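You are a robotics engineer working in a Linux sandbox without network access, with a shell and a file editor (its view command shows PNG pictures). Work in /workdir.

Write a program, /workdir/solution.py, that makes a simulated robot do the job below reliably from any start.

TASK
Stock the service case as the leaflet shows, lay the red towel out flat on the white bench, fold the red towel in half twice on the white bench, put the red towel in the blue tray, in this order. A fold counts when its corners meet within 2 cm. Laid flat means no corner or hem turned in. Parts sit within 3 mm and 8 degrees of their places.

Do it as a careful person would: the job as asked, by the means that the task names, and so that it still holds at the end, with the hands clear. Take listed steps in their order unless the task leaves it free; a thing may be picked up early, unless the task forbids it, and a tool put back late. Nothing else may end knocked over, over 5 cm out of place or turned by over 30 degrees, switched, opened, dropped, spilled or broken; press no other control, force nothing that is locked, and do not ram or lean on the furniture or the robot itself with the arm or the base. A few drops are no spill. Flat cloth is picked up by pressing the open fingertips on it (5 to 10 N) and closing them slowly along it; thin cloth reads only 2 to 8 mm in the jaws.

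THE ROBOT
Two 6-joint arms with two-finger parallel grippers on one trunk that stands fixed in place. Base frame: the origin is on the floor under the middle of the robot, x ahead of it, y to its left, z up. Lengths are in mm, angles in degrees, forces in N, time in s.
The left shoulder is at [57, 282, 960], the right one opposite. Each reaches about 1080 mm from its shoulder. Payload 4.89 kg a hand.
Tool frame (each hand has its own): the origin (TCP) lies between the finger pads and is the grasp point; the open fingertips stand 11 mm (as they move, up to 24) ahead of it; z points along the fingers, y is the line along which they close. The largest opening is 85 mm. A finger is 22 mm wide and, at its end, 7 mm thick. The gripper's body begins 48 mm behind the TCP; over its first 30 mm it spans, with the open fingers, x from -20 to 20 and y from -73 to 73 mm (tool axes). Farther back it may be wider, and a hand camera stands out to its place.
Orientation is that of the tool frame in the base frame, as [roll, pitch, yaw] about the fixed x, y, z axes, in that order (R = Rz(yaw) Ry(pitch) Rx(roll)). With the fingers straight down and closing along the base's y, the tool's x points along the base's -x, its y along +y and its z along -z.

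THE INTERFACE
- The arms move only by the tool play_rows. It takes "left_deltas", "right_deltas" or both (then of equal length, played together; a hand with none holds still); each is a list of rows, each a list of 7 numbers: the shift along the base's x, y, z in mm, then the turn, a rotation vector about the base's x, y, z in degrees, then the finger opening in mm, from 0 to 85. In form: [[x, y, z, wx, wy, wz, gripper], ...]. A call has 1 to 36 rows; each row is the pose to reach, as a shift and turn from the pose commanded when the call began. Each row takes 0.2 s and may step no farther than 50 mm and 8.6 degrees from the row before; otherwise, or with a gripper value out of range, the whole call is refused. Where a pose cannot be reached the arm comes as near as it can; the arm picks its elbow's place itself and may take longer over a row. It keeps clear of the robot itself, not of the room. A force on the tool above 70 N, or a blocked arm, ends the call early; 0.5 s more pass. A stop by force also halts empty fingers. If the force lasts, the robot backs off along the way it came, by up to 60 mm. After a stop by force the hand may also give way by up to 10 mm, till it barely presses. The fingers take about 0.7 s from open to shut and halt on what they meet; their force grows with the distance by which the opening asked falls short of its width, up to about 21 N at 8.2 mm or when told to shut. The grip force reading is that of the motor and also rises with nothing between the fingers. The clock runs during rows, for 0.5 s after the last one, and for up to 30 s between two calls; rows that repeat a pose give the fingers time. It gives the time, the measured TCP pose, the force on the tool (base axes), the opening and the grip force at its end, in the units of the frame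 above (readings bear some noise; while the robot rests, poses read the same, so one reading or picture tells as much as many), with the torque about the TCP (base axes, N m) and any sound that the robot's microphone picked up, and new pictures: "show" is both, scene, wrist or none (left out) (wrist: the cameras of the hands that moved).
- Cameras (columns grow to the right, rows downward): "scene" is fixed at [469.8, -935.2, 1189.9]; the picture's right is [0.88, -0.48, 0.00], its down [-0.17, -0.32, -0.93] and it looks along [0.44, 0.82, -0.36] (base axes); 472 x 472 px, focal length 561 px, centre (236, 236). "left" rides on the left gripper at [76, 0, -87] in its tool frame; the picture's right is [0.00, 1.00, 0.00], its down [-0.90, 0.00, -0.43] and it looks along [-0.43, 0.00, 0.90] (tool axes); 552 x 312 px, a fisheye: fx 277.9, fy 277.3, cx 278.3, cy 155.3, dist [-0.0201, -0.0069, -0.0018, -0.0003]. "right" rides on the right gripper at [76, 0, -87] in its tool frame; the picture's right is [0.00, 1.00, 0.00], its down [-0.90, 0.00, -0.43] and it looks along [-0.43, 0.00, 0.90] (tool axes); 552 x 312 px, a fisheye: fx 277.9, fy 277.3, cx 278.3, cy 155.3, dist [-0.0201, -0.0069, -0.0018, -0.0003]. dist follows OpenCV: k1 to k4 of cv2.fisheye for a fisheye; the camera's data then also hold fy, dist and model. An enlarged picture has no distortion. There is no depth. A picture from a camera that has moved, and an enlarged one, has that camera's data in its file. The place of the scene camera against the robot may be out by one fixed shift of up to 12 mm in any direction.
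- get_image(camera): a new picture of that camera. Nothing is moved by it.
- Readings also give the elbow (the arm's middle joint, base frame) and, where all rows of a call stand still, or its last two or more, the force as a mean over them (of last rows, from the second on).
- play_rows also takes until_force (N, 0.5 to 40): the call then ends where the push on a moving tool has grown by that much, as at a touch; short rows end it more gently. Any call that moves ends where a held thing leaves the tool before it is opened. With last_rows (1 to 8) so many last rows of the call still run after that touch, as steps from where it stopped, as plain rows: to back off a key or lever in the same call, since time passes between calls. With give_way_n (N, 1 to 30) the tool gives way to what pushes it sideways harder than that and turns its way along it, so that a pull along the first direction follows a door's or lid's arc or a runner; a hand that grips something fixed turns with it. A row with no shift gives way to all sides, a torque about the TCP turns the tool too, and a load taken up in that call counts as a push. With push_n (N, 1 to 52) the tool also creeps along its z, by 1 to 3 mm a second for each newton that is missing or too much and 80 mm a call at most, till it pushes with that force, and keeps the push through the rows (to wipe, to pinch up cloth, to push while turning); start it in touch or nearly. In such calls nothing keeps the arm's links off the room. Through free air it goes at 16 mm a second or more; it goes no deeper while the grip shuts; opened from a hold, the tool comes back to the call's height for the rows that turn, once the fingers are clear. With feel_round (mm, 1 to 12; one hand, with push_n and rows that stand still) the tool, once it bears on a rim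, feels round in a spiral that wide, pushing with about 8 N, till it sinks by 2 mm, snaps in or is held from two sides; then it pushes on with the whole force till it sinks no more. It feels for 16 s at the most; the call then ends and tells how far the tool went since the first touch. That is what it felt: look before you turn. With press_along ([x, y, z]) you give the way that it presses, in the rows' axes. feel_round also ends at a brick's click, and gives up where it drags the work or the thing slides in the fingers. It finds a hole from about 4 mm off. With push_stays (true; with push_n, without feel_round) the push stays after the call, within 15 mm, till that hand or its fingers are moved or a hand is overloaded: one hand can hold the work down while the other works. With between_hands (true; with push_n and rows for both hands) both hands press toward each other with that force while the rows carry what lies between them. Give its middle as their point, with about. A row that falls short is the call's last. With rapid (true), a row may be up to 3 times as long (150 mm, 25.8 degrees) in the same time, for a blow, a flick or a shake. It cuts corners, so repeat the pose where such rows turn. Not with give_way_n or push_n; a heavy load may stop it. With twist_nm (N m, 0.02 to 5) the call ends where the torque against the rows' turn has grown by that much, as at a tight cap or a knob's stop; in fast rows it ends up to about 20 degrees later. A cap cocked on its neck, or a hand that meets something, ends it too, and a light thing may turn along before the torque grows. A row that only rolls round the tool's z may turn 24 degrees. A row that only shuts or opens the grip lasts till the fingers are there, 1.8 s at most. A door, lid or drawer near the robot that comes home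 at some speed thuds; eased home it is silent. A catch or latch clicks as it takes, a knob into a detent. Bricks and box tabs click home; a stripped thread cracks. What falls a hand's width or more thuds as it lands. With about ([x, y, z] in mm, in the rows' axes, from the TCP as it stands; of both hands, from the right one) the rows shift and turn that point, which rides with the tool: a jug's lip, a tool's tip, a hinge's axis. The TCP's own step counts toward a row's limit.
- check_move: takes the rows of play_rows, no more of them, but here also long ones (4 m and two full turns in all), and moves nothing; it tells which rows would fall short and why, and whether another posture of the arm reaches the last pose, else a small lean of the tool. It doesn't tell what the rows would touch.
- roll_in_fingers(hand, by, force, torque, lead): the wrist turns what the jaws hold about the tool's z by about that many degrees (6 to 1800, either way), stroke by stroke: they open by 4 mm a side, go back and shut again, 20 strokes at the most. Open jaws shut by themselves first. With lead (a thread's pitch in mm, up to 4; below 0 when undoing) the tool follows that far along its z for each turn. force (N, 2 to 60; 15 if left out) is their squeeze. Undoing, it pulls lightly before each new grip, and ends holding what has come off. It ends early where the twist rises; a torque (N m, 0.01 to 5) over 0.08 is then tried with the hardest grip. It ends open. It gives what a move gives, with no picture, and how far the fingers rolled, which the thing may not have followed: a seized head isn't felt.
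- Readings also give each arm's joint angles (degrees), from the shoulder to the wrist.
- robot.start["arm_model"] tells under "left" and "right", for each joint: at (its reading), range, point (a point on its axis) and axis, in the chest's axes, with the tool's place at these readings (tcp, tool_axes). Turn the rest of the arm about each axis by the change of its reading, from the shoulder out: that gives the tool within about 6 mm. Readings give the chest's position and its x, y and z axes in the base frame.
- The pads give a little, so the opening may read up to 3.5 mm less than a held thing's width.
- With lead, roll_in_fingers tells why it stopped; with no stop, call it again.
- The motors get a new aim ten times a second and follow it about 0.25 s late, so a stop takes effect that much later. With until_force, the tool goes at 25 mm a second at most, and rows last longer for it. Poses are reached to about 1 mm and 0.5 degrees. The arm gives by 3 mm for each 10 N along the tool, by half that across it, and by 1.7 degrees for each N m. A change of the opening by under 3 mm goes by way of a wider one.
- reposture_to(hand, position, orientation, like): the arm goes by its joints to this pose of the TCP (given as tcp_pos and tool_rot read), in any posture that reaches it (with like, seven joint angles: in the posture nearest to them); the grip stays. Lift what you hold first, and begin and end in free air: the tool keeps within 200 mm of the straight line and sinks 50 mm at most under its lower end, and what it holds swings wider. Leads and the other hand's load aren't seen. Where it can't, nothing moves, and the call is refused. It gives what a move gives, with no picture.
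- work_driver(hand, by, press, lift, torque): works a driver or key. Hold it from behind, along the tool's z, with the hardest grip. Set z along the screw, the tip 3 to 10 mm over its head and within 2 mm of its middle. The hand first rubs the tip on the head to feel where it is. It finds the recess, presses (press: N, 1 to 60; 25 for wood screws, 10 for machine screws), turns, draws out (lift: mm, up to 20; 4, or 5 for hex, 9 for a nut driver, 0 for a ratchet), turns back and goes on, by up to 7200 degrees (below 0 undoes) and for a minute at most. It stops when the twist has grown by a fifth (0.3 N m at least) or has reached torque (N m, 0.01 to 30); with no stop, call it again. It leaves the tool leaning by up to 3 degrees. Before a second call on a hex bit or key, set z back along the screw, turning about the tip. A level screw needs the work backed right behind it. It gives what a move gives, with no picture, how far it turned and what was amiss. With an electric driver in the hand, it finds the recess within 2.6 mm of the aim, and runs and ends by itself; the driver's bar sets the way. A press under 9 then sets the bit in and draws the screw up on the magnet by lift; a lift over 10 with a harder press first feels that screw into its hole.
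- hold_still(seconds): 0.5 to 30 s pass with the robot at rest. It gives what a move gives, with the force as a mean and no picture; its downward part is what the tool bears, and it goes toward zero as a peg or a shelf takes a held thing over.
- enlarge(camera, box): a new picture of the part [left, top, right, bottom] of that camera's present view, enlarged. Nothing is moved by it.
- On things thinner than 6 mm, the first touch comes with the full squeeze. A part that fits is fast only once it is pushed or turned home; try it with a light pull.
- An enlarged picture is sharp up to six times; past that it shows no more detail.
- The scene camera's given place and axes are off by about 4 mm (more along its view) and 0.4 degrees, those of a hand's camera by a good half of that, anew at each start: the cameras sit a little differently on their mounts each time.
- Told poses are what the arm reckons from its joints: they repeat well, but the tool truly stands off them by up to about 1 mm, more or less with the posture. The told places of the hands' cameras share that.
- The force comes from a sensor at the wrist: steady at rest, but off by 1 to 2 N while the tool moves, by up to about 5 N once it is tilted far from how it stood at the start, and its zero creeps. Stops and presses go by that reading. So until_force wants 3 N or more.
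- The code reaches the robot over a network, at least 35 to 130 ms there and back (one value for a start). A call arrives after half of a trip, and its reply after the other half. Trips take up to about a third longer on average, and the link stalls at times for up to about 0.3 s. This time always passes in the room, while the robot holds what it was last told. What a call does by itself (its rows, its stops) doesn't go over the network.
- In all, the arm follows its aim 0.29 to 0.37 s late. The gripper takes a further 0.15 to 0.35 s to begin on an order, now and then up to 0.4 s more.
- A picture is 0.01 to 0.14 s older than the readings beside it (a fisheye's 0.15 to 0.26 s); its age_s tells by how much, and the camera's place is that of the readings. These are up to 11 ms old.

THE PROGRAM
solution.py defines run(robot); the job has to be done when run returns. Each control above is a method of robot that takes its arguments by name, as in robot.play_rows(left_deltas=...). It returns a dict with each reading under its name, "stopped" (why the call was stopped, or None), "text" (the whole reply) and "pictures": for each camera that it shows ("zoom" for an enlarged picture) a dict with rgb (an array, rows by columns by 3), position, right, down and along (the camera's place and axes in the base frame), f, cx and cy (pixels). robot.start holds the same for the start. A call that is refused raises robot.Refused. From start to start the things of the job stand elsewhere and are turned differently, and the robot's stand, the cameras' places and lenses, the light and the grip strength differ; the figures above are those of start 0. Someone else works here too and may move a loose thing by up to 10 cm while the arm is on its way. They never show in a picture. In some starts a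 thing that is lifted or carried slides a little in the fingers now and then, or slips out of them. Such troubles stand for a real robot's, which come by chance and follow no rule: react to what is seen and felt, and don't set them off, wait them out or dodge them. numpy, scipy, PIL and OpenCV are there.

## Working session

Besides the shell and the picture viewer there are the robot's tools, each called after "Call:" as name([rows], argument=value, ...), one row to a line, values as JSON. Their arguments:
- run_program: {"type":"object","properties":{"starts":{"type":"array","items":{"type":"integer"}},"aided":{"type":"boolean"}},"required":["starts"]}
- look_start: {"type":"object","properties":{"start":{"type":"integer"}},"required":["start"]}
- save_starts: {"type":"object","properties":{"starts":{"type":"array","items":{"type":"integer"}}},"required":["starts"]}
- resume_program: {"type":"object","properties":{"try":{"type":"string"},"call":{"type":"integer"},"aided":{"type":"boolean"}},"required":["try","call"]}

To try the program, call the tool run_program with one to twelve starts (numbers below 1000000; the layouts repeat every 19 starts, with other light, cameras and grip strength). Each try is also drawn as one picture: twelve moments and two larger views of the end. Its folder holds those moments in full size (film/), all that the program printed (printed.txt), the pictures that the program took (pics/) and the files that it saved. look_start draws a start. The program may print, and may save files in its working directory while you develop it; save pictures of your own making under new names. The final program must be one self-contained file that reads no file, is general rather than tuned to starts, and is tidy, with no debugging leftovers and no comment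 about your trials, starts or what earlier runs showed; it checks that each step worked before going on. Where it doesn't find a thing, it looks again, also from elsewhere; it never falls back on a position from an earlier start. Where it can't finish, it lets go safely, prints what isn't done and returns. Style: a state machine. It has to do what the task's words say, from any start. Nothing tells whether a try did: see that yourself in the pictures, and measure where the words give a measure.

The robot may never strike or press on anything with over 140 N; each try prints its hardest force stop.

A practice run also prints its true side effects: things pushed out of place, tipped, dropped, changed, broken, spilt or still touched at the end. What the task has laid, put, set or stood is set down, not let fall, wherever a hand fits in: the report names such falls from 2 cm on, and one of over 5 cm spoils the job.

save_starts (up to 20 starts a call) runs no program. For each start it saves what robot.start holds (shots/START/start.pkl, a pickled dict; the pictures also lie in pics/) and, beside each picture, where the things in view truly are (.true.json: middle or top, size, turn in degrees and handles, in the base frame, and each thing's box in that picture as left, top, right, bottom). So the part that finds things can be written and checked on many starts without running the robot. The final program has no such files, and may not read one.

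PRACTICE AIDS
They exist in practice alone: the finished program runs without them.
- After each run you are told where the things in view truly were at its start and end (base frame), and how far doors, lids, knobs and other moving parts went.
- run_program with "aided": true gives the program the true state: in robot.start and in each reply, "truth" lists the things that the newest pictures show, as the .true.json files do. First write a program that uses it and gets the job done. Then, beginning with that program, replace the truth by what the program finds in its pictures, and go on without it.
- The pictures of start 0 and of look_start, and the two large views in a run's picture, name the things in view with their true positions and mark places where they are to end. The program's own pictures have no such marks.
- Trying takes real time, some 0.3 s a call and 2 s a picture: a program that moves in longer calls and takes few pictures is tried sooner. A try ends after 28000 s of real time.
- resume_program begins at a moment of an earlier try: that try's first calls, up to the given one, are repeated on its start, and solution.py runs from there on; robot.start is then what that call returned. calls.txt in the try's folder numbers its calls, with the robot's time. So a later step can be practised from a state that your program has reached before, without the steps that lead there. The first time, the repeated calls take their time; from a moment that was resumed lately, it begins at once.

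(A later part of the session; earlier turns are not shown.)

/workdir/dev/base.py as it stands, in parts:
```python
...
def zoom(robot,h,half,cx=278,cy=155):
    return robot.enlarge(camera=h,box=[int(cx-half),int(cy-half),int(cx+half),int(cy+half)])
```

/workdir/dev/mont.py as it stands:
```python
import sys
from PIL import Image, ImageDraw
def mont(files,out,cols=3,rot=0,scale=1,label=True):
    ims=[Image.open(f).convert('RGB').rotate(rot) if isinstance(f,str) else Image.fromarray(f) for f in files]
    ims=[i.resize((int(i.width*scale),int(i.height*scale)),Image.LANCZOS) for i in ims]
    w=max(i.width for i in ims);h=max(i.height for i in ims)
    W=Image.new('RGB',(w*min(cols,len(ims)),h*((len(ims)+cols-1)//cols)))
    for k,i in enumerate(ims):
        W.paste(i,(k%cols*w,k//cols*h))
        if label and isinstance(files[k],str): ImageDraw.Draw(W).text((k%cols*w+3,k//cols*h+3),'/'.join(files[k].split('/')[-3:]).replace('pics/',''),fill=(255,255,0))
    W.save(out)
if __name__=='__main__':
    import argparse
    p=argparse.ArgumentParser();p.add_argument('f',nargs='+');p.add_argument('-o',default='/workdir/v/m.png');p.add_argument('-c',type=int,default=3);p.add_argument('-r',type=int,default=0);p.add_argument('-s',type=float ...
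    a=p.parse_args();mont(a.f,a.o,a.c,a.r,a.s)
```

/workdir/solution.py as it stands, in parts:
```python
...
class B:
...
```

View /workdir/v/c.png

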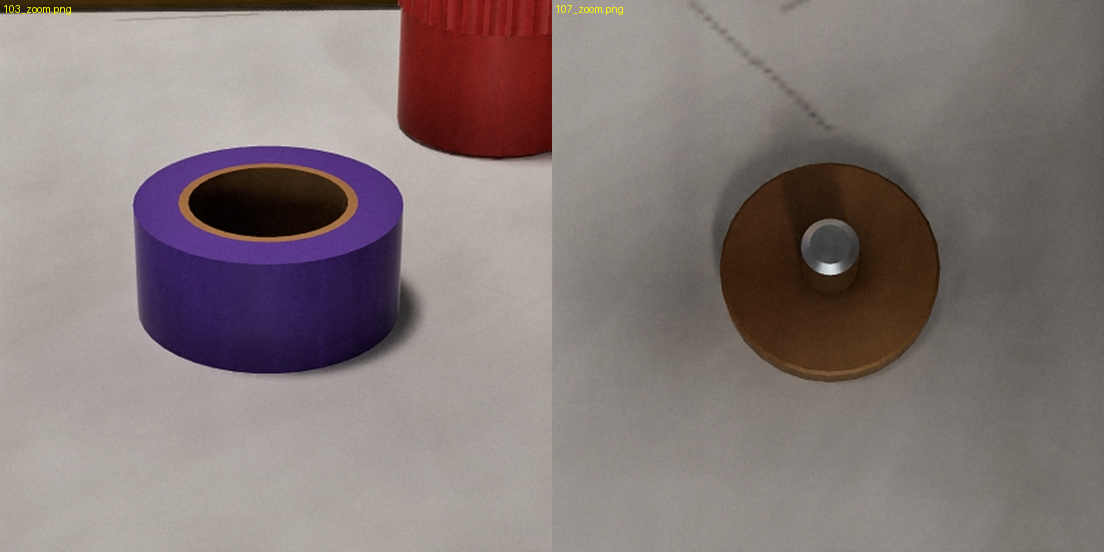

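```bash
cd /workdir/runs/004_start3/pics; ls *.png | tr '\n' ' '; head -20 ../calls.txt; Z=($(ls *zoom.png)); python3 /workdir/dev/mont.py -r 180 -c 3 -o /workdir/v/a.png ${Z[1]} ${Z[@]:3:5};  python3 /workdir/dev/mont.py -r 180 -c 5 -s 0.65 -o /workdir/v/b.png ${Z[@]:8:20}; python3 /workdir/dev/mont.py -r 180 -c 3 -o /workdir/v/c.png ${Z[@]:28}
```

```text
000_left.png 000_right.png 000_scene.png 002_zoom.png 004_zoom.png 006_zoom.png 009_zoom.png 011_zoom.png 013_zoom.png 016_zoom.png 018_zoom.png 022_zoom.png 026_zoom.png 031_zoom.png 036_zoom.png 041_zoom.png 046_zoom.png 050_zoom.png 055_zoom.png 060_zoom.png 064_zoom.png 069_zoom.png 074_zoom.png 079_zoom.png 084_zoom.png 088_zoom.png 093_zoom.png 098_zoom.png 103_zoom.png 107_zoom.png 112_zoom.png 119_zoom.png 121_zoom.png 123_zoom.png 126_zoom.png 128_zoom.png 1 2.3 s play_rows
2 2.4 s enlarge
3 3.4 s play_rows
4 3.5 s enlarge
5 4.5 s play_rows
6 4.6 s enlarge
7 5.4 s play_rows
8 5.5 s enlarge
9 7.3 s play_rows
10 7.4 s enlarge
11 9.8 s play_rows
12 9.9 s enlarge
13 13.3 s play_rows
14 13.3 s enlarge
15 17.7 s play_rows
16 17.8 s enlarge
17 21.2 s play_rows
18 22.2 s play_rows
19 22.2 s enlarge
20 23.3 s play_rows
```

View /workdir/v/a.png

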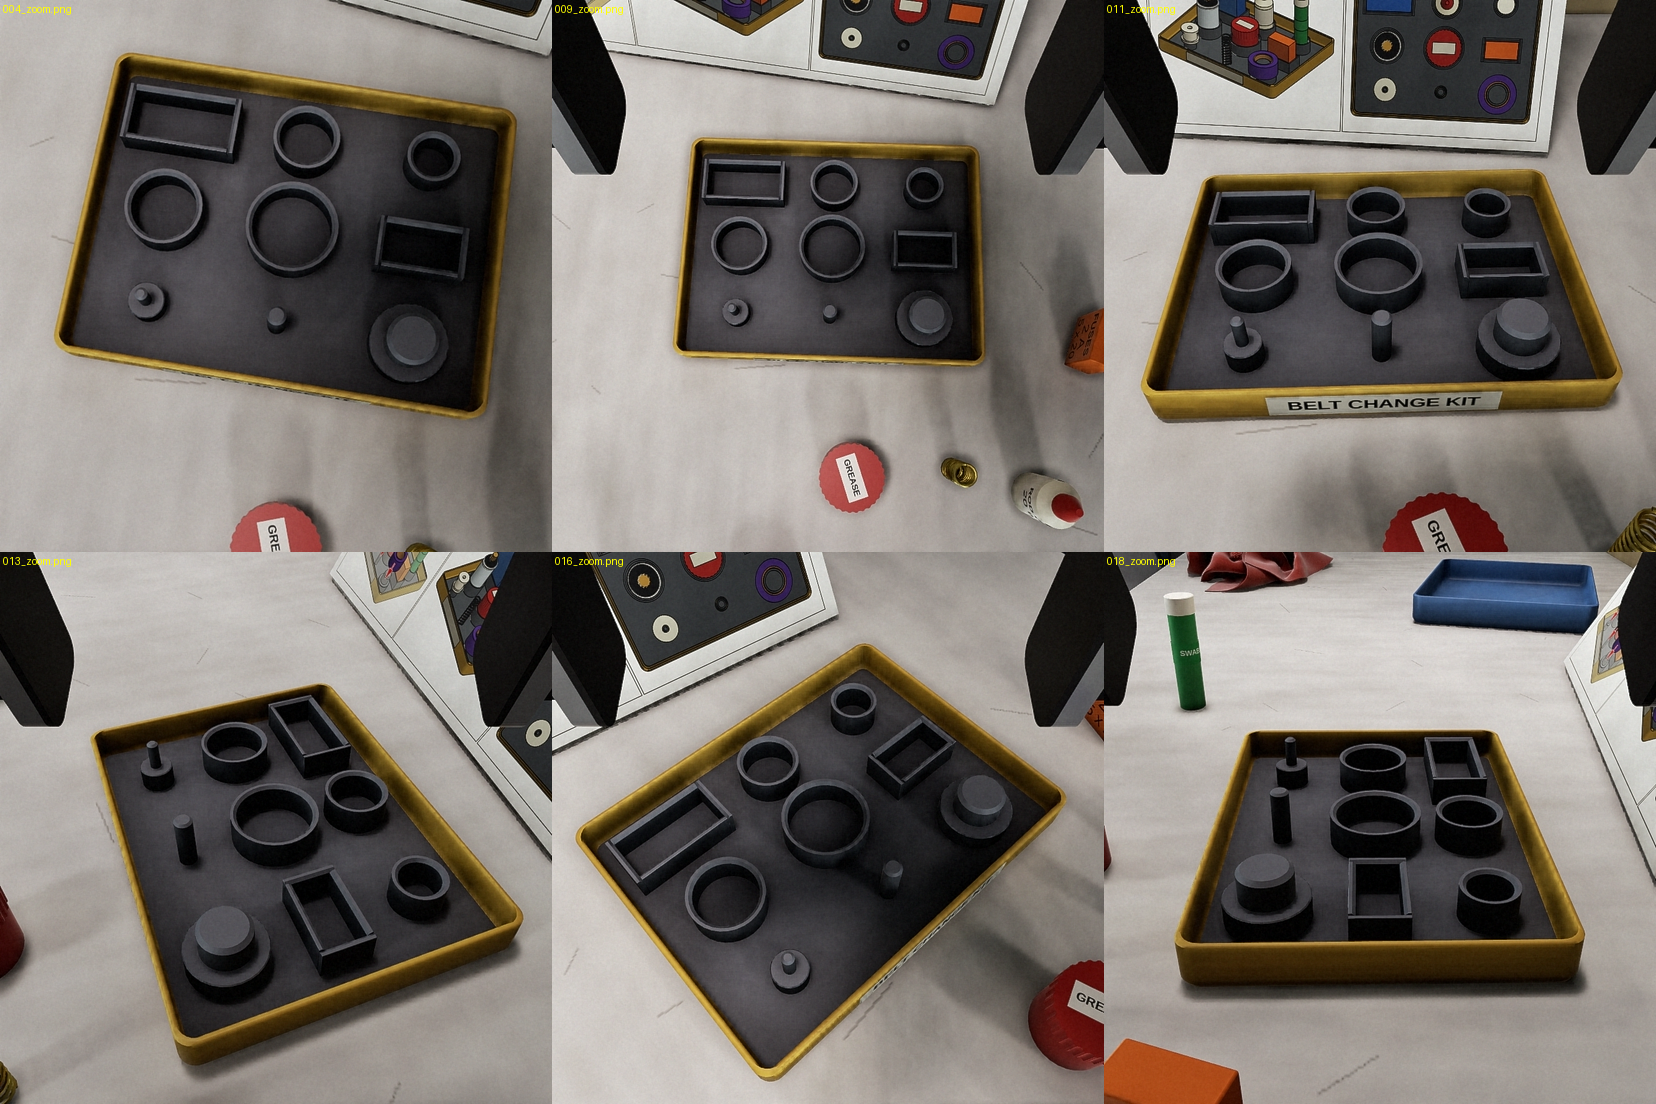

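View /workdir/v/b.png

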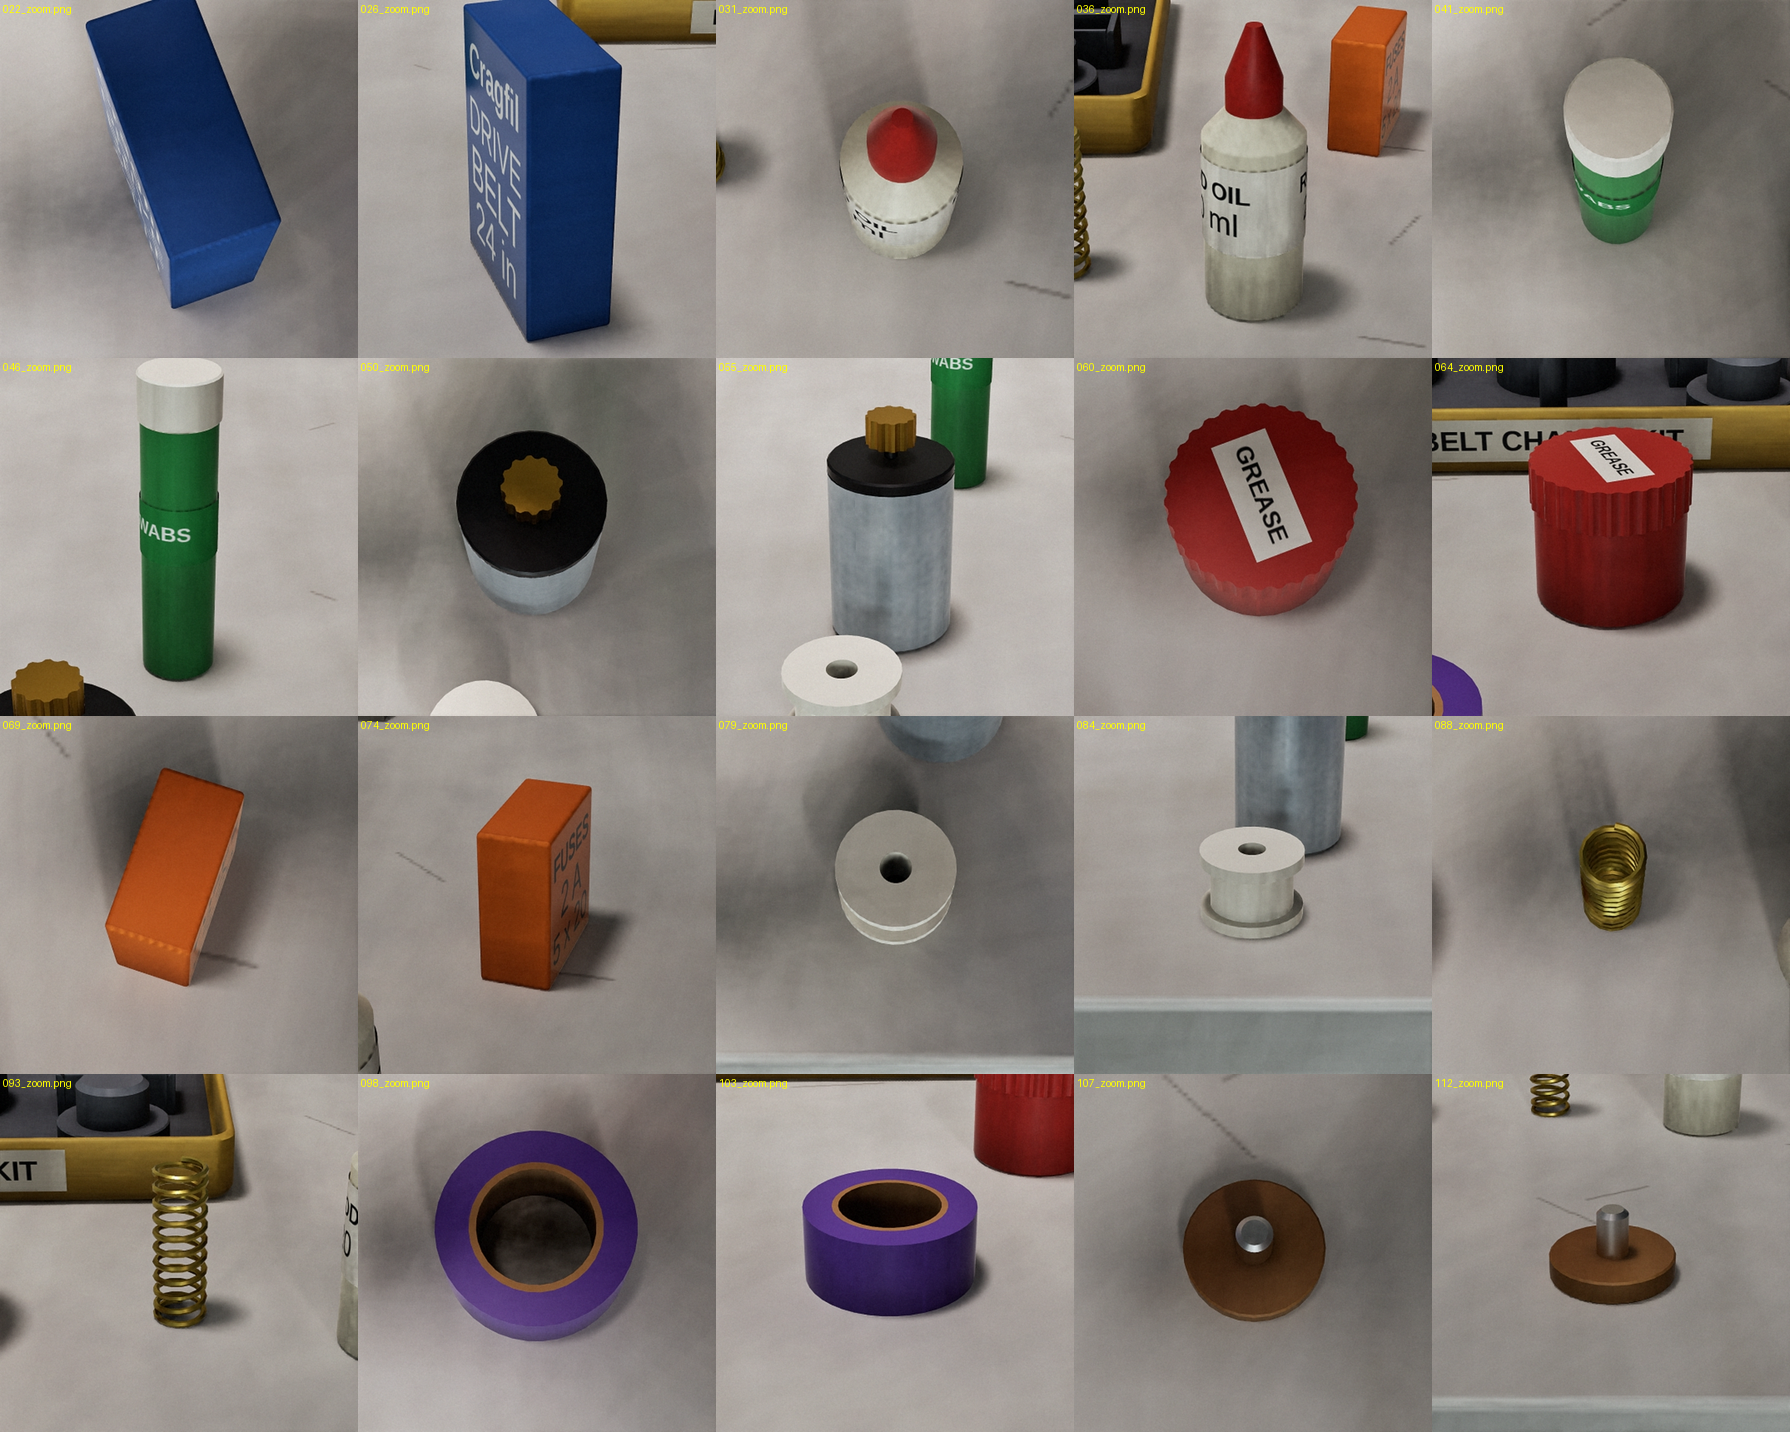

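View /workdir/v/c.png

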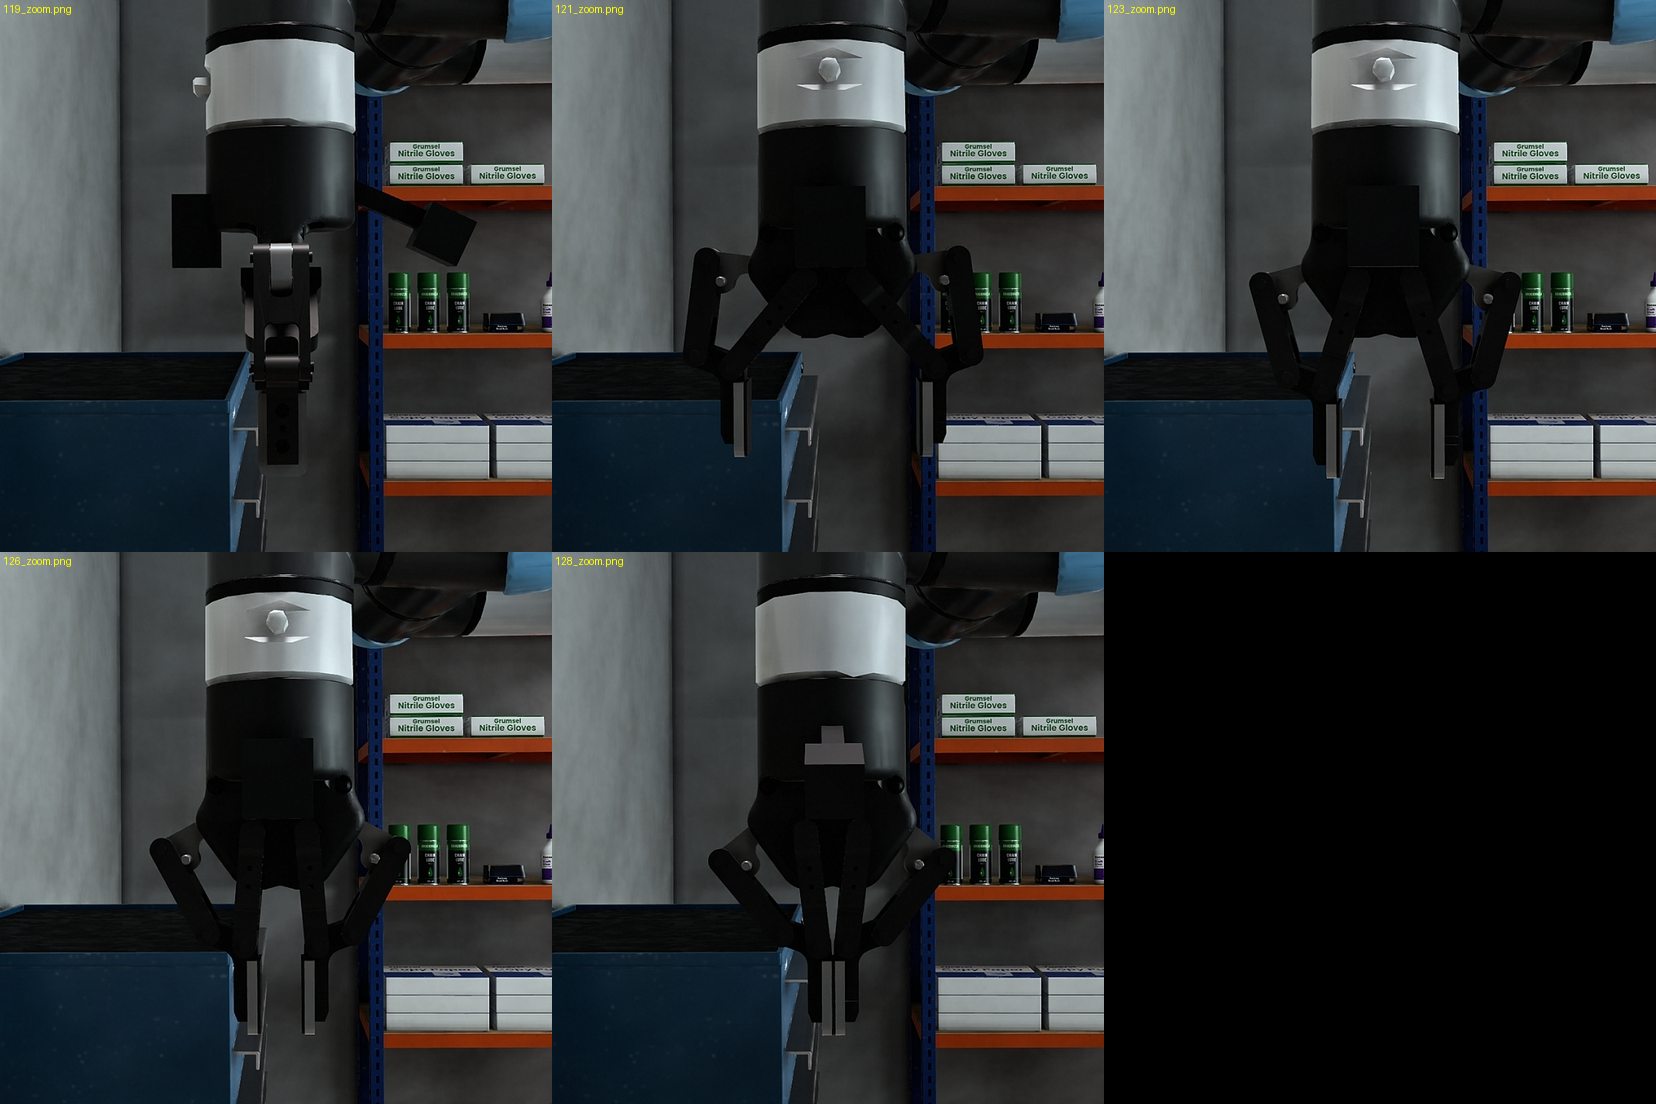

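```bash
cd /workdir && cat > dev/meas_case.py <<'EOF'
import numpy as np, json, glob, cv2, sys
from PIL import Image
from scipy.spatial.transform import Rotation as Rot
from scipy.optimize import least_squares
from scipy.ndimage import map_coordinates
sys.path.insert(0,'dev'); from mont import mont
fs=sorted(glob.glob('runs/004_start3/pics/*zoom.png'))[:8]; fs=[fs[1]]+fs[3:]
V=[]
for f in fs:
    c=json.load(open(f[:-3]+'json')); c['rgb']=np.array(Image.open(f).convert('RGB')); c['R']=np.array([c['right'],c['down'],c['along']]);c['p']=np.array(c['position'])
    c['L']=cv2.GaussianBlur(c['rgb'].astype(np.float32),(0,0),0.7); V.append(c)
P=dict(x=913,y=-366,yaw=-88,H=22,wall=3,rc=8,zf=5,
 belt_x=-63,belt_y=47,belt_a=26,belt_b=12,belt_t=3,belt_z=20,
 fuse_x=63,fuse_y=0,fuse_a=19,fuse_b=10,fuse_t=3,fuse_z=20,
 bot_x=0,bot_y=47,bot_r=14,bot_t=3,bot_z=20,tube_x=63,tube_y=47,tube_r=10.5,tube_t=3,tube_z=20,
 mot_x=-63,mot_y=0,mot_r=16.5,mot_t=3,mot_z=20,pot_x=0,pot_y=0,pot_r=20,pot_t=3,pot_z=20,
 idl_x=-63,idl_y=-47,idl_R=9,idl_z=15,idl_r=2.7,idl_Z=28,idl_q=1.5,
 spr_x=0,spr_y=-47,spr_r=4.5,spr_Z=33,spr_q=3,
 tap_x=63,tap_y=-47,tap_R=19,tap_z=15,tap_r=12,tap_Z=29,tap_q=10)
for i in range(len(V)):
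    for k in range(6): P[f'v{i}_{k}']=0
names=list(P)
def circ(x,y,z,r,n=40):
    a=np.linspace(0,2*np.pi,n,endpoint=False); return np.c_[x+r*np.cos(a),y+r*np.sin(a),z+0*a],np.c_[-np.sin(a),np.cos(a),0*a]
def rect(x,y,z,a,b,m,n=10):
    o=[];t=[]
    for s in(1,-1):
        u=np.linspace(-1,1,n); o+=[np.c_[x+u*(a-m),y+s*b+0*u,z+0*u],np.c_[x+s*a+0*u,y+u*(b-m),z+0*u]]; t+=[np.tile([1,0,0],(n,1)),np.tile([0,1,0],(n,1))]
    return np.vstack(o),np.vstack(t)
def sil(x,y,z0,z1,r,cam,n=8):
    d=cam[:2]-[x,y]; d/=np.linalg.norm(d); z=np.linspace(z0,z1,n)
    return np.vstack([np.c_[x-s*r*d[1]+0*z,y+s*r*d[0]+0*z,z] for s in(1,-1)]),np.tile([0,0,1],(2*n,1))
def model(p,cam):
    E=[rect(0,0,p['H'],103,78,12,30),rect(0,0,p['H'],103-p['wall'],78-p['wall'],12,30)]
    for n in('belt','fuse'):
        for t in(0,p[n+'_t']): E.append(rect(p[n+'_x'],p[n+'_y'],p[n+'_z'],p[n+'_a']+t,p[n+'_b']+t,2))
    for n in('bot','tube','mot','pot'):
        for t in(0,p[n+'_t']): E.append(circ(p[n+'_x'],p[n+'_y'],p[n+'_z'],p[n+'_r']+t))
    for n in('idl','tap'): E.append(circ(p[n+'_x'],p[n+'_y'],p[n+'_z'],p[n+'_R']))
    for n in('idl','tap','spr'):
        E.append(circ(p[n+'_x'],p[n+'_y'],p[n+'_Z']-1.5,p[n+'_r'],24)); E.append(sil(p[n+'_x'],p[n+'_y'],17,25,p[n+'_r'],cam))
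    return np.vstack([e[0] for e in E]),np.vstack([e[1] for e in E])
def proj(p,i):
    v=V[i]; R=Rot.from_euler('z',p['yaw'],degrees=True); o=np.array([p['x'],p['y'],740.])
    d=np.array([p[f'v{i}_{k}'] for k in range(6)]); cp=v['p']+d[:3]; CR=Rot.from_rotvec(d[3:],degrees=True).as_matrix()@v['R']
    X,T=model(p,R.inv().apply(cp-o))
    def f(X):
        c=(R.apply(X)+o-cp)@CR.T; return c[:,:2]/c[:,2:]*v['f']+[v['cx']-.5,v['cy']-.5]
    u=f(X); t=f(X+T*.1)-u; t/=np.linalg.norm(t,axis=1)[:,None]
    return u,np.c_[-t[:,1],t[:,0]]
p=dict(P)
for it,(rng,free) in enumerate([(8,0),(6,0),(4,0),(4,1),(3,1),(3,1),(2,1),(2,1),(1.5,1),(1.5,1)]):
    M=[]
    for i,v in enumerate(V):
        u,n=proj(p,i); s=np.arange(-rng-.5,rng+.51,.25)
        q=u[:,None]+n[:,None]*s[None,:,None]
        pr=np.stack([map_coordinates(v['L'][...,c],[q[...,1],q[...,0]],order=3) for c in range(3)],-1)
        g=np.linalg.norm(pr[:,4:]-pr[:,:-4],axis=2); k=g.argmax(1); ok=(g.max(1)>4)&(k>0)&(k<g.shape[1]-1)
        M.append((u+n*s[2:-2][k][:,None],n,ok))
    fr=names if free else [n for n in names if n[0]=='v' or n in('x','y','yaw','H')]
    def res(x):
        q=dict(p); q.update(zip(fr,x))
        r=[(((proj(q,i)[0]-m)*n).sum(1))[ok] for i,(m,n,ok) in enumerate(M)]
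        r.append([q[f'v{i}_{k}']*(.1 if k<3 else 1) for i in range(len(V)) for k in range(6)]); r.append([(q[n]-P[n])*.02 for n in fr])
        return np.concatenate(r)
    s=least_squares(res,[p[n] for n in fr],loss='cauchy',f_scale=max(.4,rng/5),max_nfev=8); p.update(zip(fr,s.x)); print(it,np.median(abs(s.fun)))
print({k:round(float(v),2) for k,v in p.items()})
ims=[]
for i,v in enumerate(V):
    im=cv2.resize((255*(v['rgb']/255.)**.6).astype(np.uint8),None,fx=1.6,fy=1.6,interpolation=cv2.INTER_CUBIC)
    for u in proj(p,i)[0]: cv2.circle(im,tuple(int(round(a)) for a in ((u+.5)*1.6-.5)),1,(255,0,0),-1)
    ims.append(im[::-1,::-1])
mont([ims[0],ims[2]],'v/m.png',2)
EOF
time python3 dev/meas_case.py
```

```text
0 1.935013505223201
1 1.5255129897552981
2 0.9383193862114148
3 0.3771150655178153
4 0.31023435597665094
5 0.27849769883347564
6 0.22004781166972806
7 0.23819724728138467
8 0.22875659404963003
9 0.24073732585668395
{'x': 914.66, 'y': -367.17, 'yaw': -88.4, 'H': 22.35, 'wall': 2.73, 'rc': 8.0, 'zf': 5.0, 'belt_x': -62.26, 'belt_y': 47.16, 'belt_a': 26.95, 'belt_b': 11.14, 'belt_t': 3.57, 'belt_z': 21.47, 'fuse_x': 64.22, 'fuse_y': 0.21, 'fuse_a': 18.67, 'fuse_b': 9.62, 'fuse_t': 3.07, 'fuse_z': 20.46, 'bot_x': 0.07, 'bot_y': 47.23, 'bot_r': 13.1, 'bot_t': 3.62, 'bot_z': 21.65, 'tube_x': 64.16, 'tube_y': 47.24, 'tube_r': 10.11, 'tube_t': 2.75, 'tube_z': 20.35, 'mot_x': -63.99, 'mot_y': 0.18, 'mot_r': 15.8, 'mot_t': 3.41, 'mot_z': 21.6, 'pot_x': 0.04, 'pot_y': 0.16, 'pot_r': 19.29, 'pot_t': 3.41, 'pot_z': 21.68, 'idl_x': -63.99, 'idl_y': -46.93, 'idl_R': 8.68, 'idl_z': 17.0, 'idl_r': 3.07, 'idl_Z': 29.72, 'idl_q': 1.5, 'spr_x': -0.0, 'spr_y': -46.89, 'spr_r': 4.59, 'spr_Z': 34.06, 'spr_q': 3.0, 'tap_x': 64.05, 'tap_y': -46.97, 'tap_R': 18.84, 'tap_z': 17.15, 'tap_r':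 12.19, 'tap_Z': 31.28, 'tap_q': 10.0, 'v0_0': -0.66, 'v0_1': 0.22, 'v0_2': -0.36, 'v0_3': -0.27, 'v0_4': 0.17, 'v0_5': 0.03, 'v1_0': -0.7, 'v1_1': 1.29, 'v1_2': -0.34, 'v1_3': -0.33, 'v1_4': 0.38, 'v1_5': 0.04, 'v2_0': 0.08, 'v2_1': -0.47, 'v2_2': 0.03, 'v2_3': -0.28, 'v2_4': 0.12, 'v2_5': 0.06, 'v3_0': 0.42, 'v3_1': -0.45, 'v3_2': -0.73, 'v3_3': -0.53, 'v3_4': 0.21, 'v3_5': 0.06, 'v4_0': -0.57, 'v4_1': 0.1, 'v4_2': -0.28, 'v4_3': -0.06, 'v4_4': -0.09, 'v4_5': 0.08, 'v5_0': 1.49, 'v5_1': -0.54, 'v5_2': 0.92, 'v5_3': -0.63, 'v5_4': 0.2, 'v5_5': 0.19}
real	0m37.665s
user	0m46.751s
sys	0m0.196s
```

View /workdir/v/m.png

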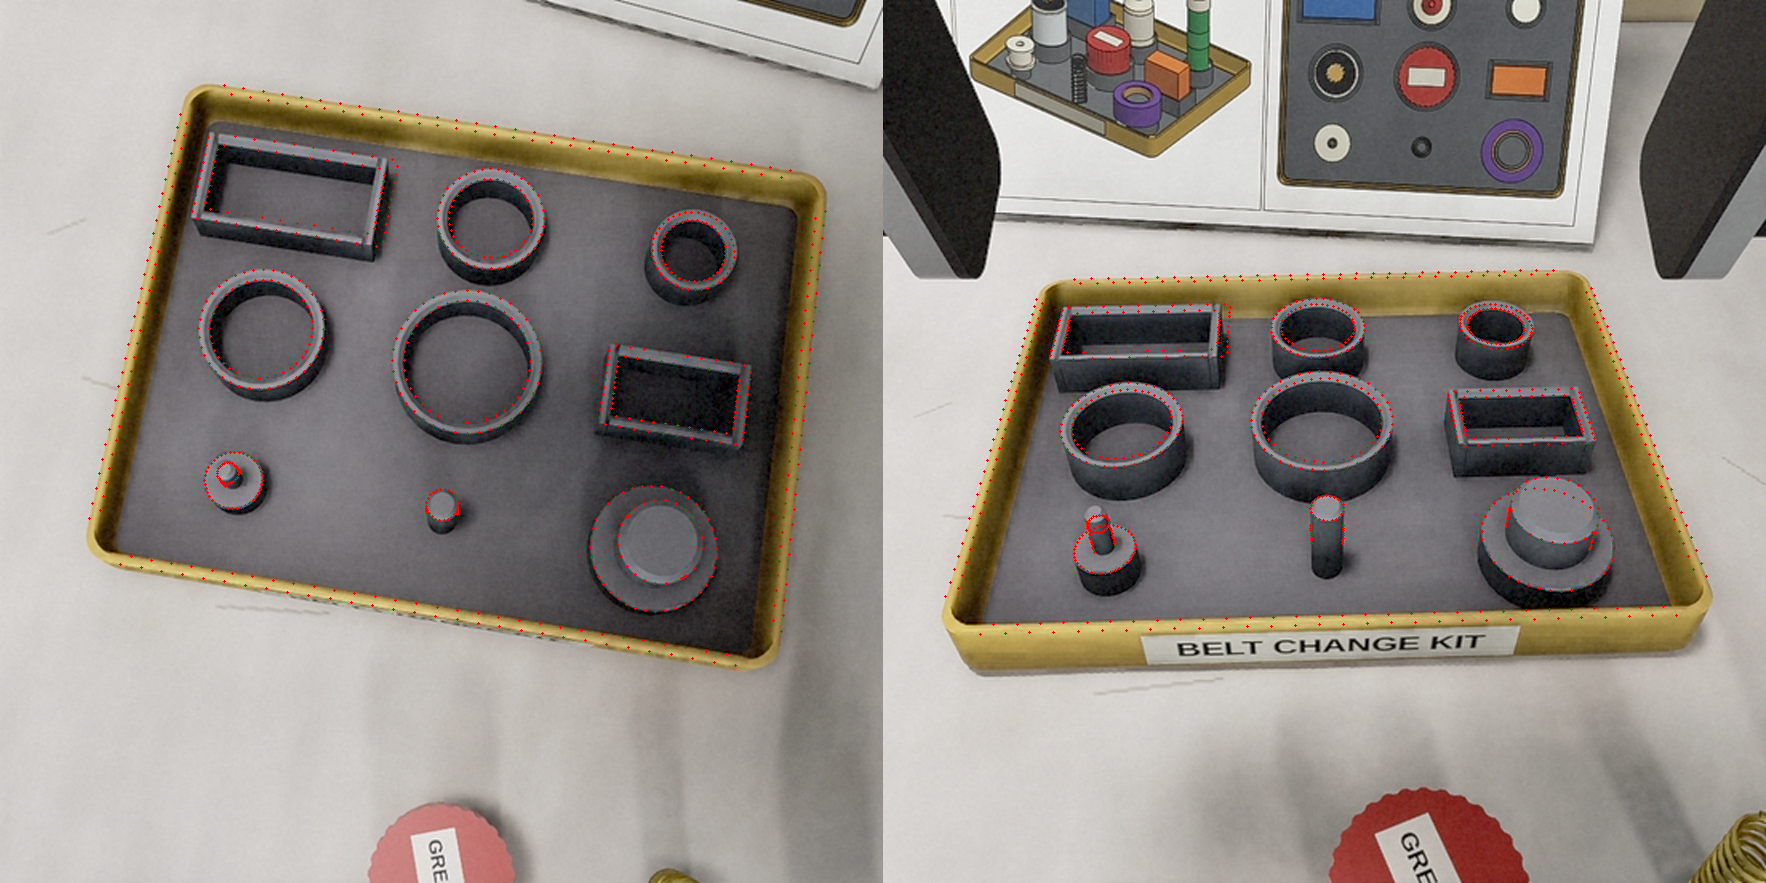

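```bash
mkdir -p /workdir/src && cd /workdir && cat > src/10_geometry.py <<'EOF'
"""Stocks the service case, lays the red towel flat, folds it twice and puts it in the blue tray.

Lengths are in mm, angles in degrees, forces in N. A pose is a 4 x 4 matrix in the base frame.
"""
import itertools
from dataclasses import dataclass, field

import cv2
import numpy as np
from scipy import ndimage
from scipy.spatial.transform import Rotation

HANDS = ("left", "right")
UP = np.array([0.0, 0.0, 1.0])


# ---------------------------------------------------------------- geometry

def shift(x=0.0, y=0.0, z=0.0):
    pose = np.eye(4)
    pose[:3, 3] = x, y, z
    return pose


def turn(x=0.0, y=0.0, z=0.0):
    """The pose that turns by this rotation vector."""
    pose = np.eye(4)
    pose[:3, :3] = cv2.Rodrigues(np.radians([x, y, z]))[0]
    return pose


def inverse(pose):
    return np.linalg.inv(pose)


def placed(pose, points):
    return np.asarray(points) @ pose[:3, :3].T + pose[:3, 3]


def rotation_vector(pose):
    return Rotation.from_matrix(pose[:3, :3]).as_rotvec(degrees=True)


def length(vectors):
    return np.linalg.norm(vectors, axis=-1)


def unit(vectors):
    return vectors / np.maximum(length(vectors), 1e-9)[..., None]


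def wrapped(angle, period=360.0):
    return (angle + period / 2) % period - period / 2


def bearing(vector):
    return float(np.degrees(np.arctan2(vector[1], vector[0])))


def heading(angle):
    return np.array([np.cos(np.radians(angle)), np.sin(np.radians(angle))])


def angle_between(a, b):
    return np.degrees(np.arccos(np.clip((unit(a) * unit(b)).sum(-1), -1, 1)))


def swing(a, b):
    """The shortest turn that takes direction a to direction b."""
    return turn(*(unit(np.cross(a, b)) * angle_between(a, b)))


def tool_pose(position, yaw=0.0, lean=0.0):
    """Fingers down, the camera facing along yaw, the fingertips swung that way by lean."""
    return shift(*position) @ turn(z=yaw) @ turn(y=180.0 - lean)


EOF
cat > src/20_robot.py <<'EOF'
# ---------------------------------------------------------------- the robot

WIDE_OPEN = 85.0
PAD_HALF_WIDTH = 11.0


def fingertip(gap):
    """How far the fingertips stand ahead of the TCP at this opening."""
    return np.sqrt(57.0 ** 2 - (gap / 2 - 5.5) ** 2) - 33.0


def hand_boxes(gap):
    """The hand as boxes in its tool frame: rows of low corner and high corner."""
    tip, inner = fingertip(gap), gap / 2
    finger = [((-11, inner, tip - 40), (11, inner + 7.5, tip)),
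              ((-8, inner, tip - 42), (8, inner + 14, tip - 6)),
              ((-15, inner, tip - 62), (15, inner + 33, tip - 40)),
              ((-20, inner + 5, -100), (20, max(inner + 33, 60), tip - 62))]
    mirrored = [((a[0], -b[1], a[2]), (b[0], -a[1], b[2])) for a, b in finger]
    body = [((-20, -68, -100), (20, 68, -48)), ((-39, -39, -300), (39, 39, -98)),
            ((-56, -18, -119), (-29, 18, -81)), ((30, -15, -125), (99, 15, -82))]
    return np.array(finger + mirrored + body, float)


def hand_distance(boxes, points):
    """Distance from points in the tool frame to the nearest box; below 0 inside."""
    beyond = np.maximum(boxes[:, None, 0] - points, points - boxes[:, None, 1])
    return (length(np.maximum(beyond, 0)) + np.minimum(beyond.max(-1), 0)).min(0)


class Arm:
    """What one arm can reach in the posture that it starts in."""

    def __init__(self, model, chest):
        points, axes = np.array(model["point"]) + chest, unit(np.array(model["axis"]))
        across = axes[1]
        flat = points - np.outer(points @ across, across)
        self.base = points[0]
        self.offset = (points[5] - points[0]) @ across
        self.span = length(flat[3] - flat[1]) + length(flat[4] - flat[3])
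        self.wrist = abs((points[6] - points[5]) @ axes[5])
        self.hand = abs((np.array(model["tcp"]) + chest - points[5]) @ axes[6])
        self.roll_limit = model["range"][6][1]

    def azimuth(self, pose):
        centre = pose[:3, 3] - self.hand * pose[:3, 2] - self.base
        return bearing(centre) - np.degrees(np.arcsin(self.offset / max(length(centre[:2]), 200.0)))

    def slack(self, pose):
        """Reach to spare at this tool pose; below 0 where the arm cannot take it."""
        across = np.append(heading(self.azimuth(pose) + 90), 0)
        link = unit(np.cross(pose[:3, 2], across))
        forearm_end = (pose[:3, 3] - self.hand * pose[:3, 2] - self.wrist * link
                       - self.offset * across - self.base)
        roll = angle_between(pose[:3, 0], -link)
        sideways = abs(90 - angle_between(pose[:3, 2], across))
        return min(self.span - 8 - length(forearm_end), length(forearm_end) - 260,
                   3 * (self.roll_limit - 6 - roll), 3 * (68 - sideways))

    def path(self, start, end):
        """A straight path as a function of 0..1 that rolls the wrist the way its range allows."""
        def split(pose):
            lean = swing(-UP, pose[:3, 2])
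            middle = self.azimuth(pose)
            yaw = middle + wrapped(bearing(-(inverse(lean) @ pose)[:3, 0]) - middle)
            return np.r_[pose[:3, 3], rotation_vector(lean), yaw]

        def at(share):
            v = first + share * (last - first)
            return shift(*v[:3]) @ turn(*v[3:6]) @ tool_pose((0, 0, 0), v[6])

        first, last = split(start), split(end)
        change = last - first
        return at, length(change[:3]), length(change[3:6]) + abs(change[6])


class Rig:
    """The robot's controls, in terms of poses."""

    def __init__(self, robot):
        self.robot = robot
        self.reading = robot.start
        chest = np.array(robot.start["chest position"])
        self.arm = {hand: Arm(robot.start["arm_model"][hand], chest) for hand in HANDS}
        self.grip = {hand: min(self.gap(hand), WIDE_OPEN) for hand in HANDS}

    def pose(self, hand):
        pose = shift(*self.reading[hand + "_tcp_pos"])
        pose[:3, :3] = Rotation.from_euler("xyz", self.reading[hand + "_tool_rot"], degrees=True).as_matrix()
        return pose

    def gap(self, hand):
        return self.reading[hand + "_finger_gap"]

    def force(self, hand):
        return np.array(self.reading[hand + "_force"])

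    def play(self, tracks, **options):
        """Plays, for each hand, a list of (pose, opening). Returns why it stopped early, or None."""
        count = len(next(iter(tracks.values())))
        origin = {hand: self.pose(hand) for hand in tracks}
        done = 0
        while done < count:
            rows = {hand: [] for hand in tracks}
            for index in range(done, min(done + 36, count)):
                for hand, track in tracks.items():
                    pose, self.grip[hand] = track[index]
                    rows[hand].append([float(v) for v in (
                        *(pose[:3, 3] - origin[hand][:3, 3]),
                        *rotation_vector(pose @ inverse(origin[hand])), self.grip[hand])])
                done = index + 1
                if any(length(np.array(r[-1][3:6])) > 120 for r in rows.values()):
                    break
            self.reading = self.robot.play_rows(**{hand + "_deltas": r for hand, r in rows.items()}, **options)
            if self.reading["stopped"]:
                return self.reading["stopped"]
            origin = {hand: track[done - 1][0] for hand, track in tracks.items()}
        return None

    def move(self, goals, speed=220.0, grip=None, rest=0, **options):
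        """Moves hands together along straight lines through their goal poses."""
        goals = {hand: [self.pose(hand), *np.reshape(poses, (-1, 4, 4))] for hand, poses in goals.items()}
        tracks = {hand: [] for hand in goals}
        for leg in range(1, len(next(iter(goals.values())))):
            paths = {hand: self.arm[hand].path(*poses[leg - 1:leg + 1]) for hand, poses in goals.items()}
            count = max(int(np.ceil(max(way / (0.2 * speed), angle / 7.5, 1))) for _, way, angle in paths.values())
            for hand, (at, _, _) in paths.items():
                opening = self.grip[hand] if grip is None else grip
                tracks[hand] += [(at(row / count), opening) for row in range(1, count + 1)]
        return self.play({hand: track + track[-1:] * rest for hand, track in tracks.items()}, **options)

    def settle(self, hand, goal):
        """Takes out what is left between the hand and its goal in free air."""
        for _ in range(3):
            error = inverse(goal) @ self.pose(hand)
            if length(error[:3, 3]) < 0.3 and length(rotation_vector(error)) < 0.3:
                break
            self.move({hand: goal}, speed=60, rest=1)

    def set_grip(self, hands, opening, steps=1):
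        self.play({hand: [(self.pose(hand), gap) for gap in
                          [*np.linspace(np.clip(self.gap(hand), 0, WIDE_OPEN), opening, steps + 1)[1:], opening, opening]]
                   for hand in hands})


EOF
cat > dev/aided1.py <<'EOF'
import time,pickle
PARTS=[('swab tube',64,47,4,19,19,82,36),('rod oil bottle',0,47,4,26,26,76,24),('belt carton',-64,47,4,50,22,70,32),
('fuse carton',64,0,4,36,18,40,19),('grease pot',0,0,4,40,40,37,19),('spare feed motor',-64,0,4,31,31,58,20),
('small tape roll',64,-47,16,43,43,19,2),('idler spring',0,-47,4,15,15,42,14),('flanged idler',-64,-47,16,26,26,18,1.5)]
def pts(a,b,h,rnd):
    t=np.linspace(0,2*np.pi,24,endpoint=False); c,s=np.cos(t),np.sin(t)
    if not rnd: m=np.maximum(abs(c),abs(s)); c,s=c/m,s/m
    return np.vstack([np.c_[c*a/2,s*b/2,z+0*t] for z in np.linspace(0,h,int(h/8)+2)])
def tp(t): return shift(*t['centre'][:2],t['foot_top_z'][0])@turn(z=t['yaw'])
def run(robot):
    rig=Rig(robot); H='right'; arm=rig.arm[H]; T={}
    def upd(r):
        for t in r['truth']: T[t['name']]=t
    def look():
        upd(robot.get_image(camera=H))
    def rel(n,tag):
        look(); t=T[n]; print('   ',tag,rig.reading['time'],np.round(placed(inverse(rig.pose(H)),t['centre']),1),t['centre'],'tilt',t['tilt'],'gap',rig.gap(H),rig.reading['right_grip_force'],rig.reading['stopped'],[l for l in rig.reading['text'].split('\n') if 'sound' in l or 'heard' in l])
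    upd(robot.start)
    for n,px,py,pz,a,b,h,tz in PARTS:
        look()
        rnd='carton' not in n
        def plan():
            C=tp(T['service case']); P=tp(T[n])
            u=np.linspace(-1,1,40)
            obs=[placed(tp(t),pts(*t['size'],'carton' not in k)) for k,t in T.items() if k!=n and 'foot_top_z' in t and k not in('service case','blue tray')]
            obs+=[placed(C,np.c_[u*101,s*76+0*u,22+0*u]) for s in(1,-1)]+[placed(C,np.c_[s*101+0*u,76*u,22+0*u]) for s in(1,-1)]
            obs=np.vstack(obs)
            def rate(B,yaw,lean,w,op):
                G=tool_pose(B[:3,3]+[0,0,tz+11*abs(np.sin(np.radians(lean)))+8*np.cos(np.radians(lean))],yaw,lean)@shift(z=8-fingertip(w))
                s=min(arm.slack(G),arm.slack(shift(z=110)@G))
                if s<0: return -99,G
                o=obs[length(obs-G[:3,3])<200]
                c=hand_distance(hand_boxes(w+op),placed(inverse(G),o)).min() if len(o) else 20
                return min(c,8)+min(s,15)*.1-abs(wrapped(yaw))*.01-abs(lean)*.04-(20 if c<1 else 0),G
            best=(-1e9,)
            for lean in (0,8,15,22,30):
                if rnd:
                    p=max((rate(P,y,lean,a,20) for y in range(-165,181,15)),key=lambda x:x[0]); q=max((rate(C@shift(px,py,pz),y,lean,a,6) for y in range(-165,181,15)),key=lambda x:x[0])
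                    if p[0]+q[0]>best[0]: best=(p[0]+q[0],p[1],q[1],a,lean)
                else:
                    for k in range(4):
                        for f in (0,180):
                            w=(b,a)[k%2]; p=rate(P,T[n]['yaw']+90*k,lean,w,20); q=rate(C@shift(px,py,pz),T['service case']['yaw']+90*k+f,lean,w,6)
                            if p[0]+q[0]>best[0]: best=(p[0]+q[0],p[1],q[1],w,lean)
            return best
        s,G,Q,w,lean=plan()
        rig.move({H:shift(z=110)@G},grip=w+20); c0=T[n]['centre']; look()
        if length(np.array(c0)-T[n]['centre'])>2:
            print('MOVED',n,c0,T[n]['centre']); s,G,Q,w,lean=plan(); rig.move({H:shift(z=110)@G},grip=w+20)
        print(n,round(s,1),'lean',lean,'err',np.round(rig.pose(H)[:3,3]-G[:3,3]-[0,0,110],1))
        rig.move({H:G},speed=120); e=rig.pose(H)[:3,3]-G[:3,3]; rig.settle(H,G); print('    err',e.round(1),(rig.pose(H)[:3,3]-G[:3,3]).round(1))
        rig.set_grip([H],0); rel(n,'grip')
        robot.enlarge(camera=H,box=[178,112,378,312])
        rig.move({H:shift(z=105)@G},speed=150); rel(n,'lift')
        rig.move({H:shift(z=100)@Q}); rel(n,'carry')
        if rig.gap(H)<5: continue
        rig.move({H:shift(z=36)@Q},speed=120); rel(n,'hover')
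        robot.enlarge(camera=H,box=[178,112,378,312])
        goal=placed(tp(T['service case']),[px,py,0]); d=goal-T[n]['centre']
        if length(d[:2])>2: print('    correct',d); Q=shift(*d[:2])@Q
        rig.settle(H,shift(z=33)@Q)
        f0=rig.force(H)
        rig.move({H:shift(z=-6)@Q},speed=25,until_force=5); print('    dz',(rig.pose(H)[:3,3]-Q[:3,3]).round(1),rig.force(H)-f0); rel(n,'down')
        rig.set_grip([H],w+6)
        rig.move({H:shift(z=110)@Q},speed=150); look()
        print('    END',placed(inverse(tp(T['service case'])),T[n]['centre']).round(1)-[px,py,0],T[n]['foot_top_z'],T[n]['tilt'])
EOF
cat src/10_geometry.py src/20_robot.py dev/aided1.py > solution.py
```

```text
(no output)
```

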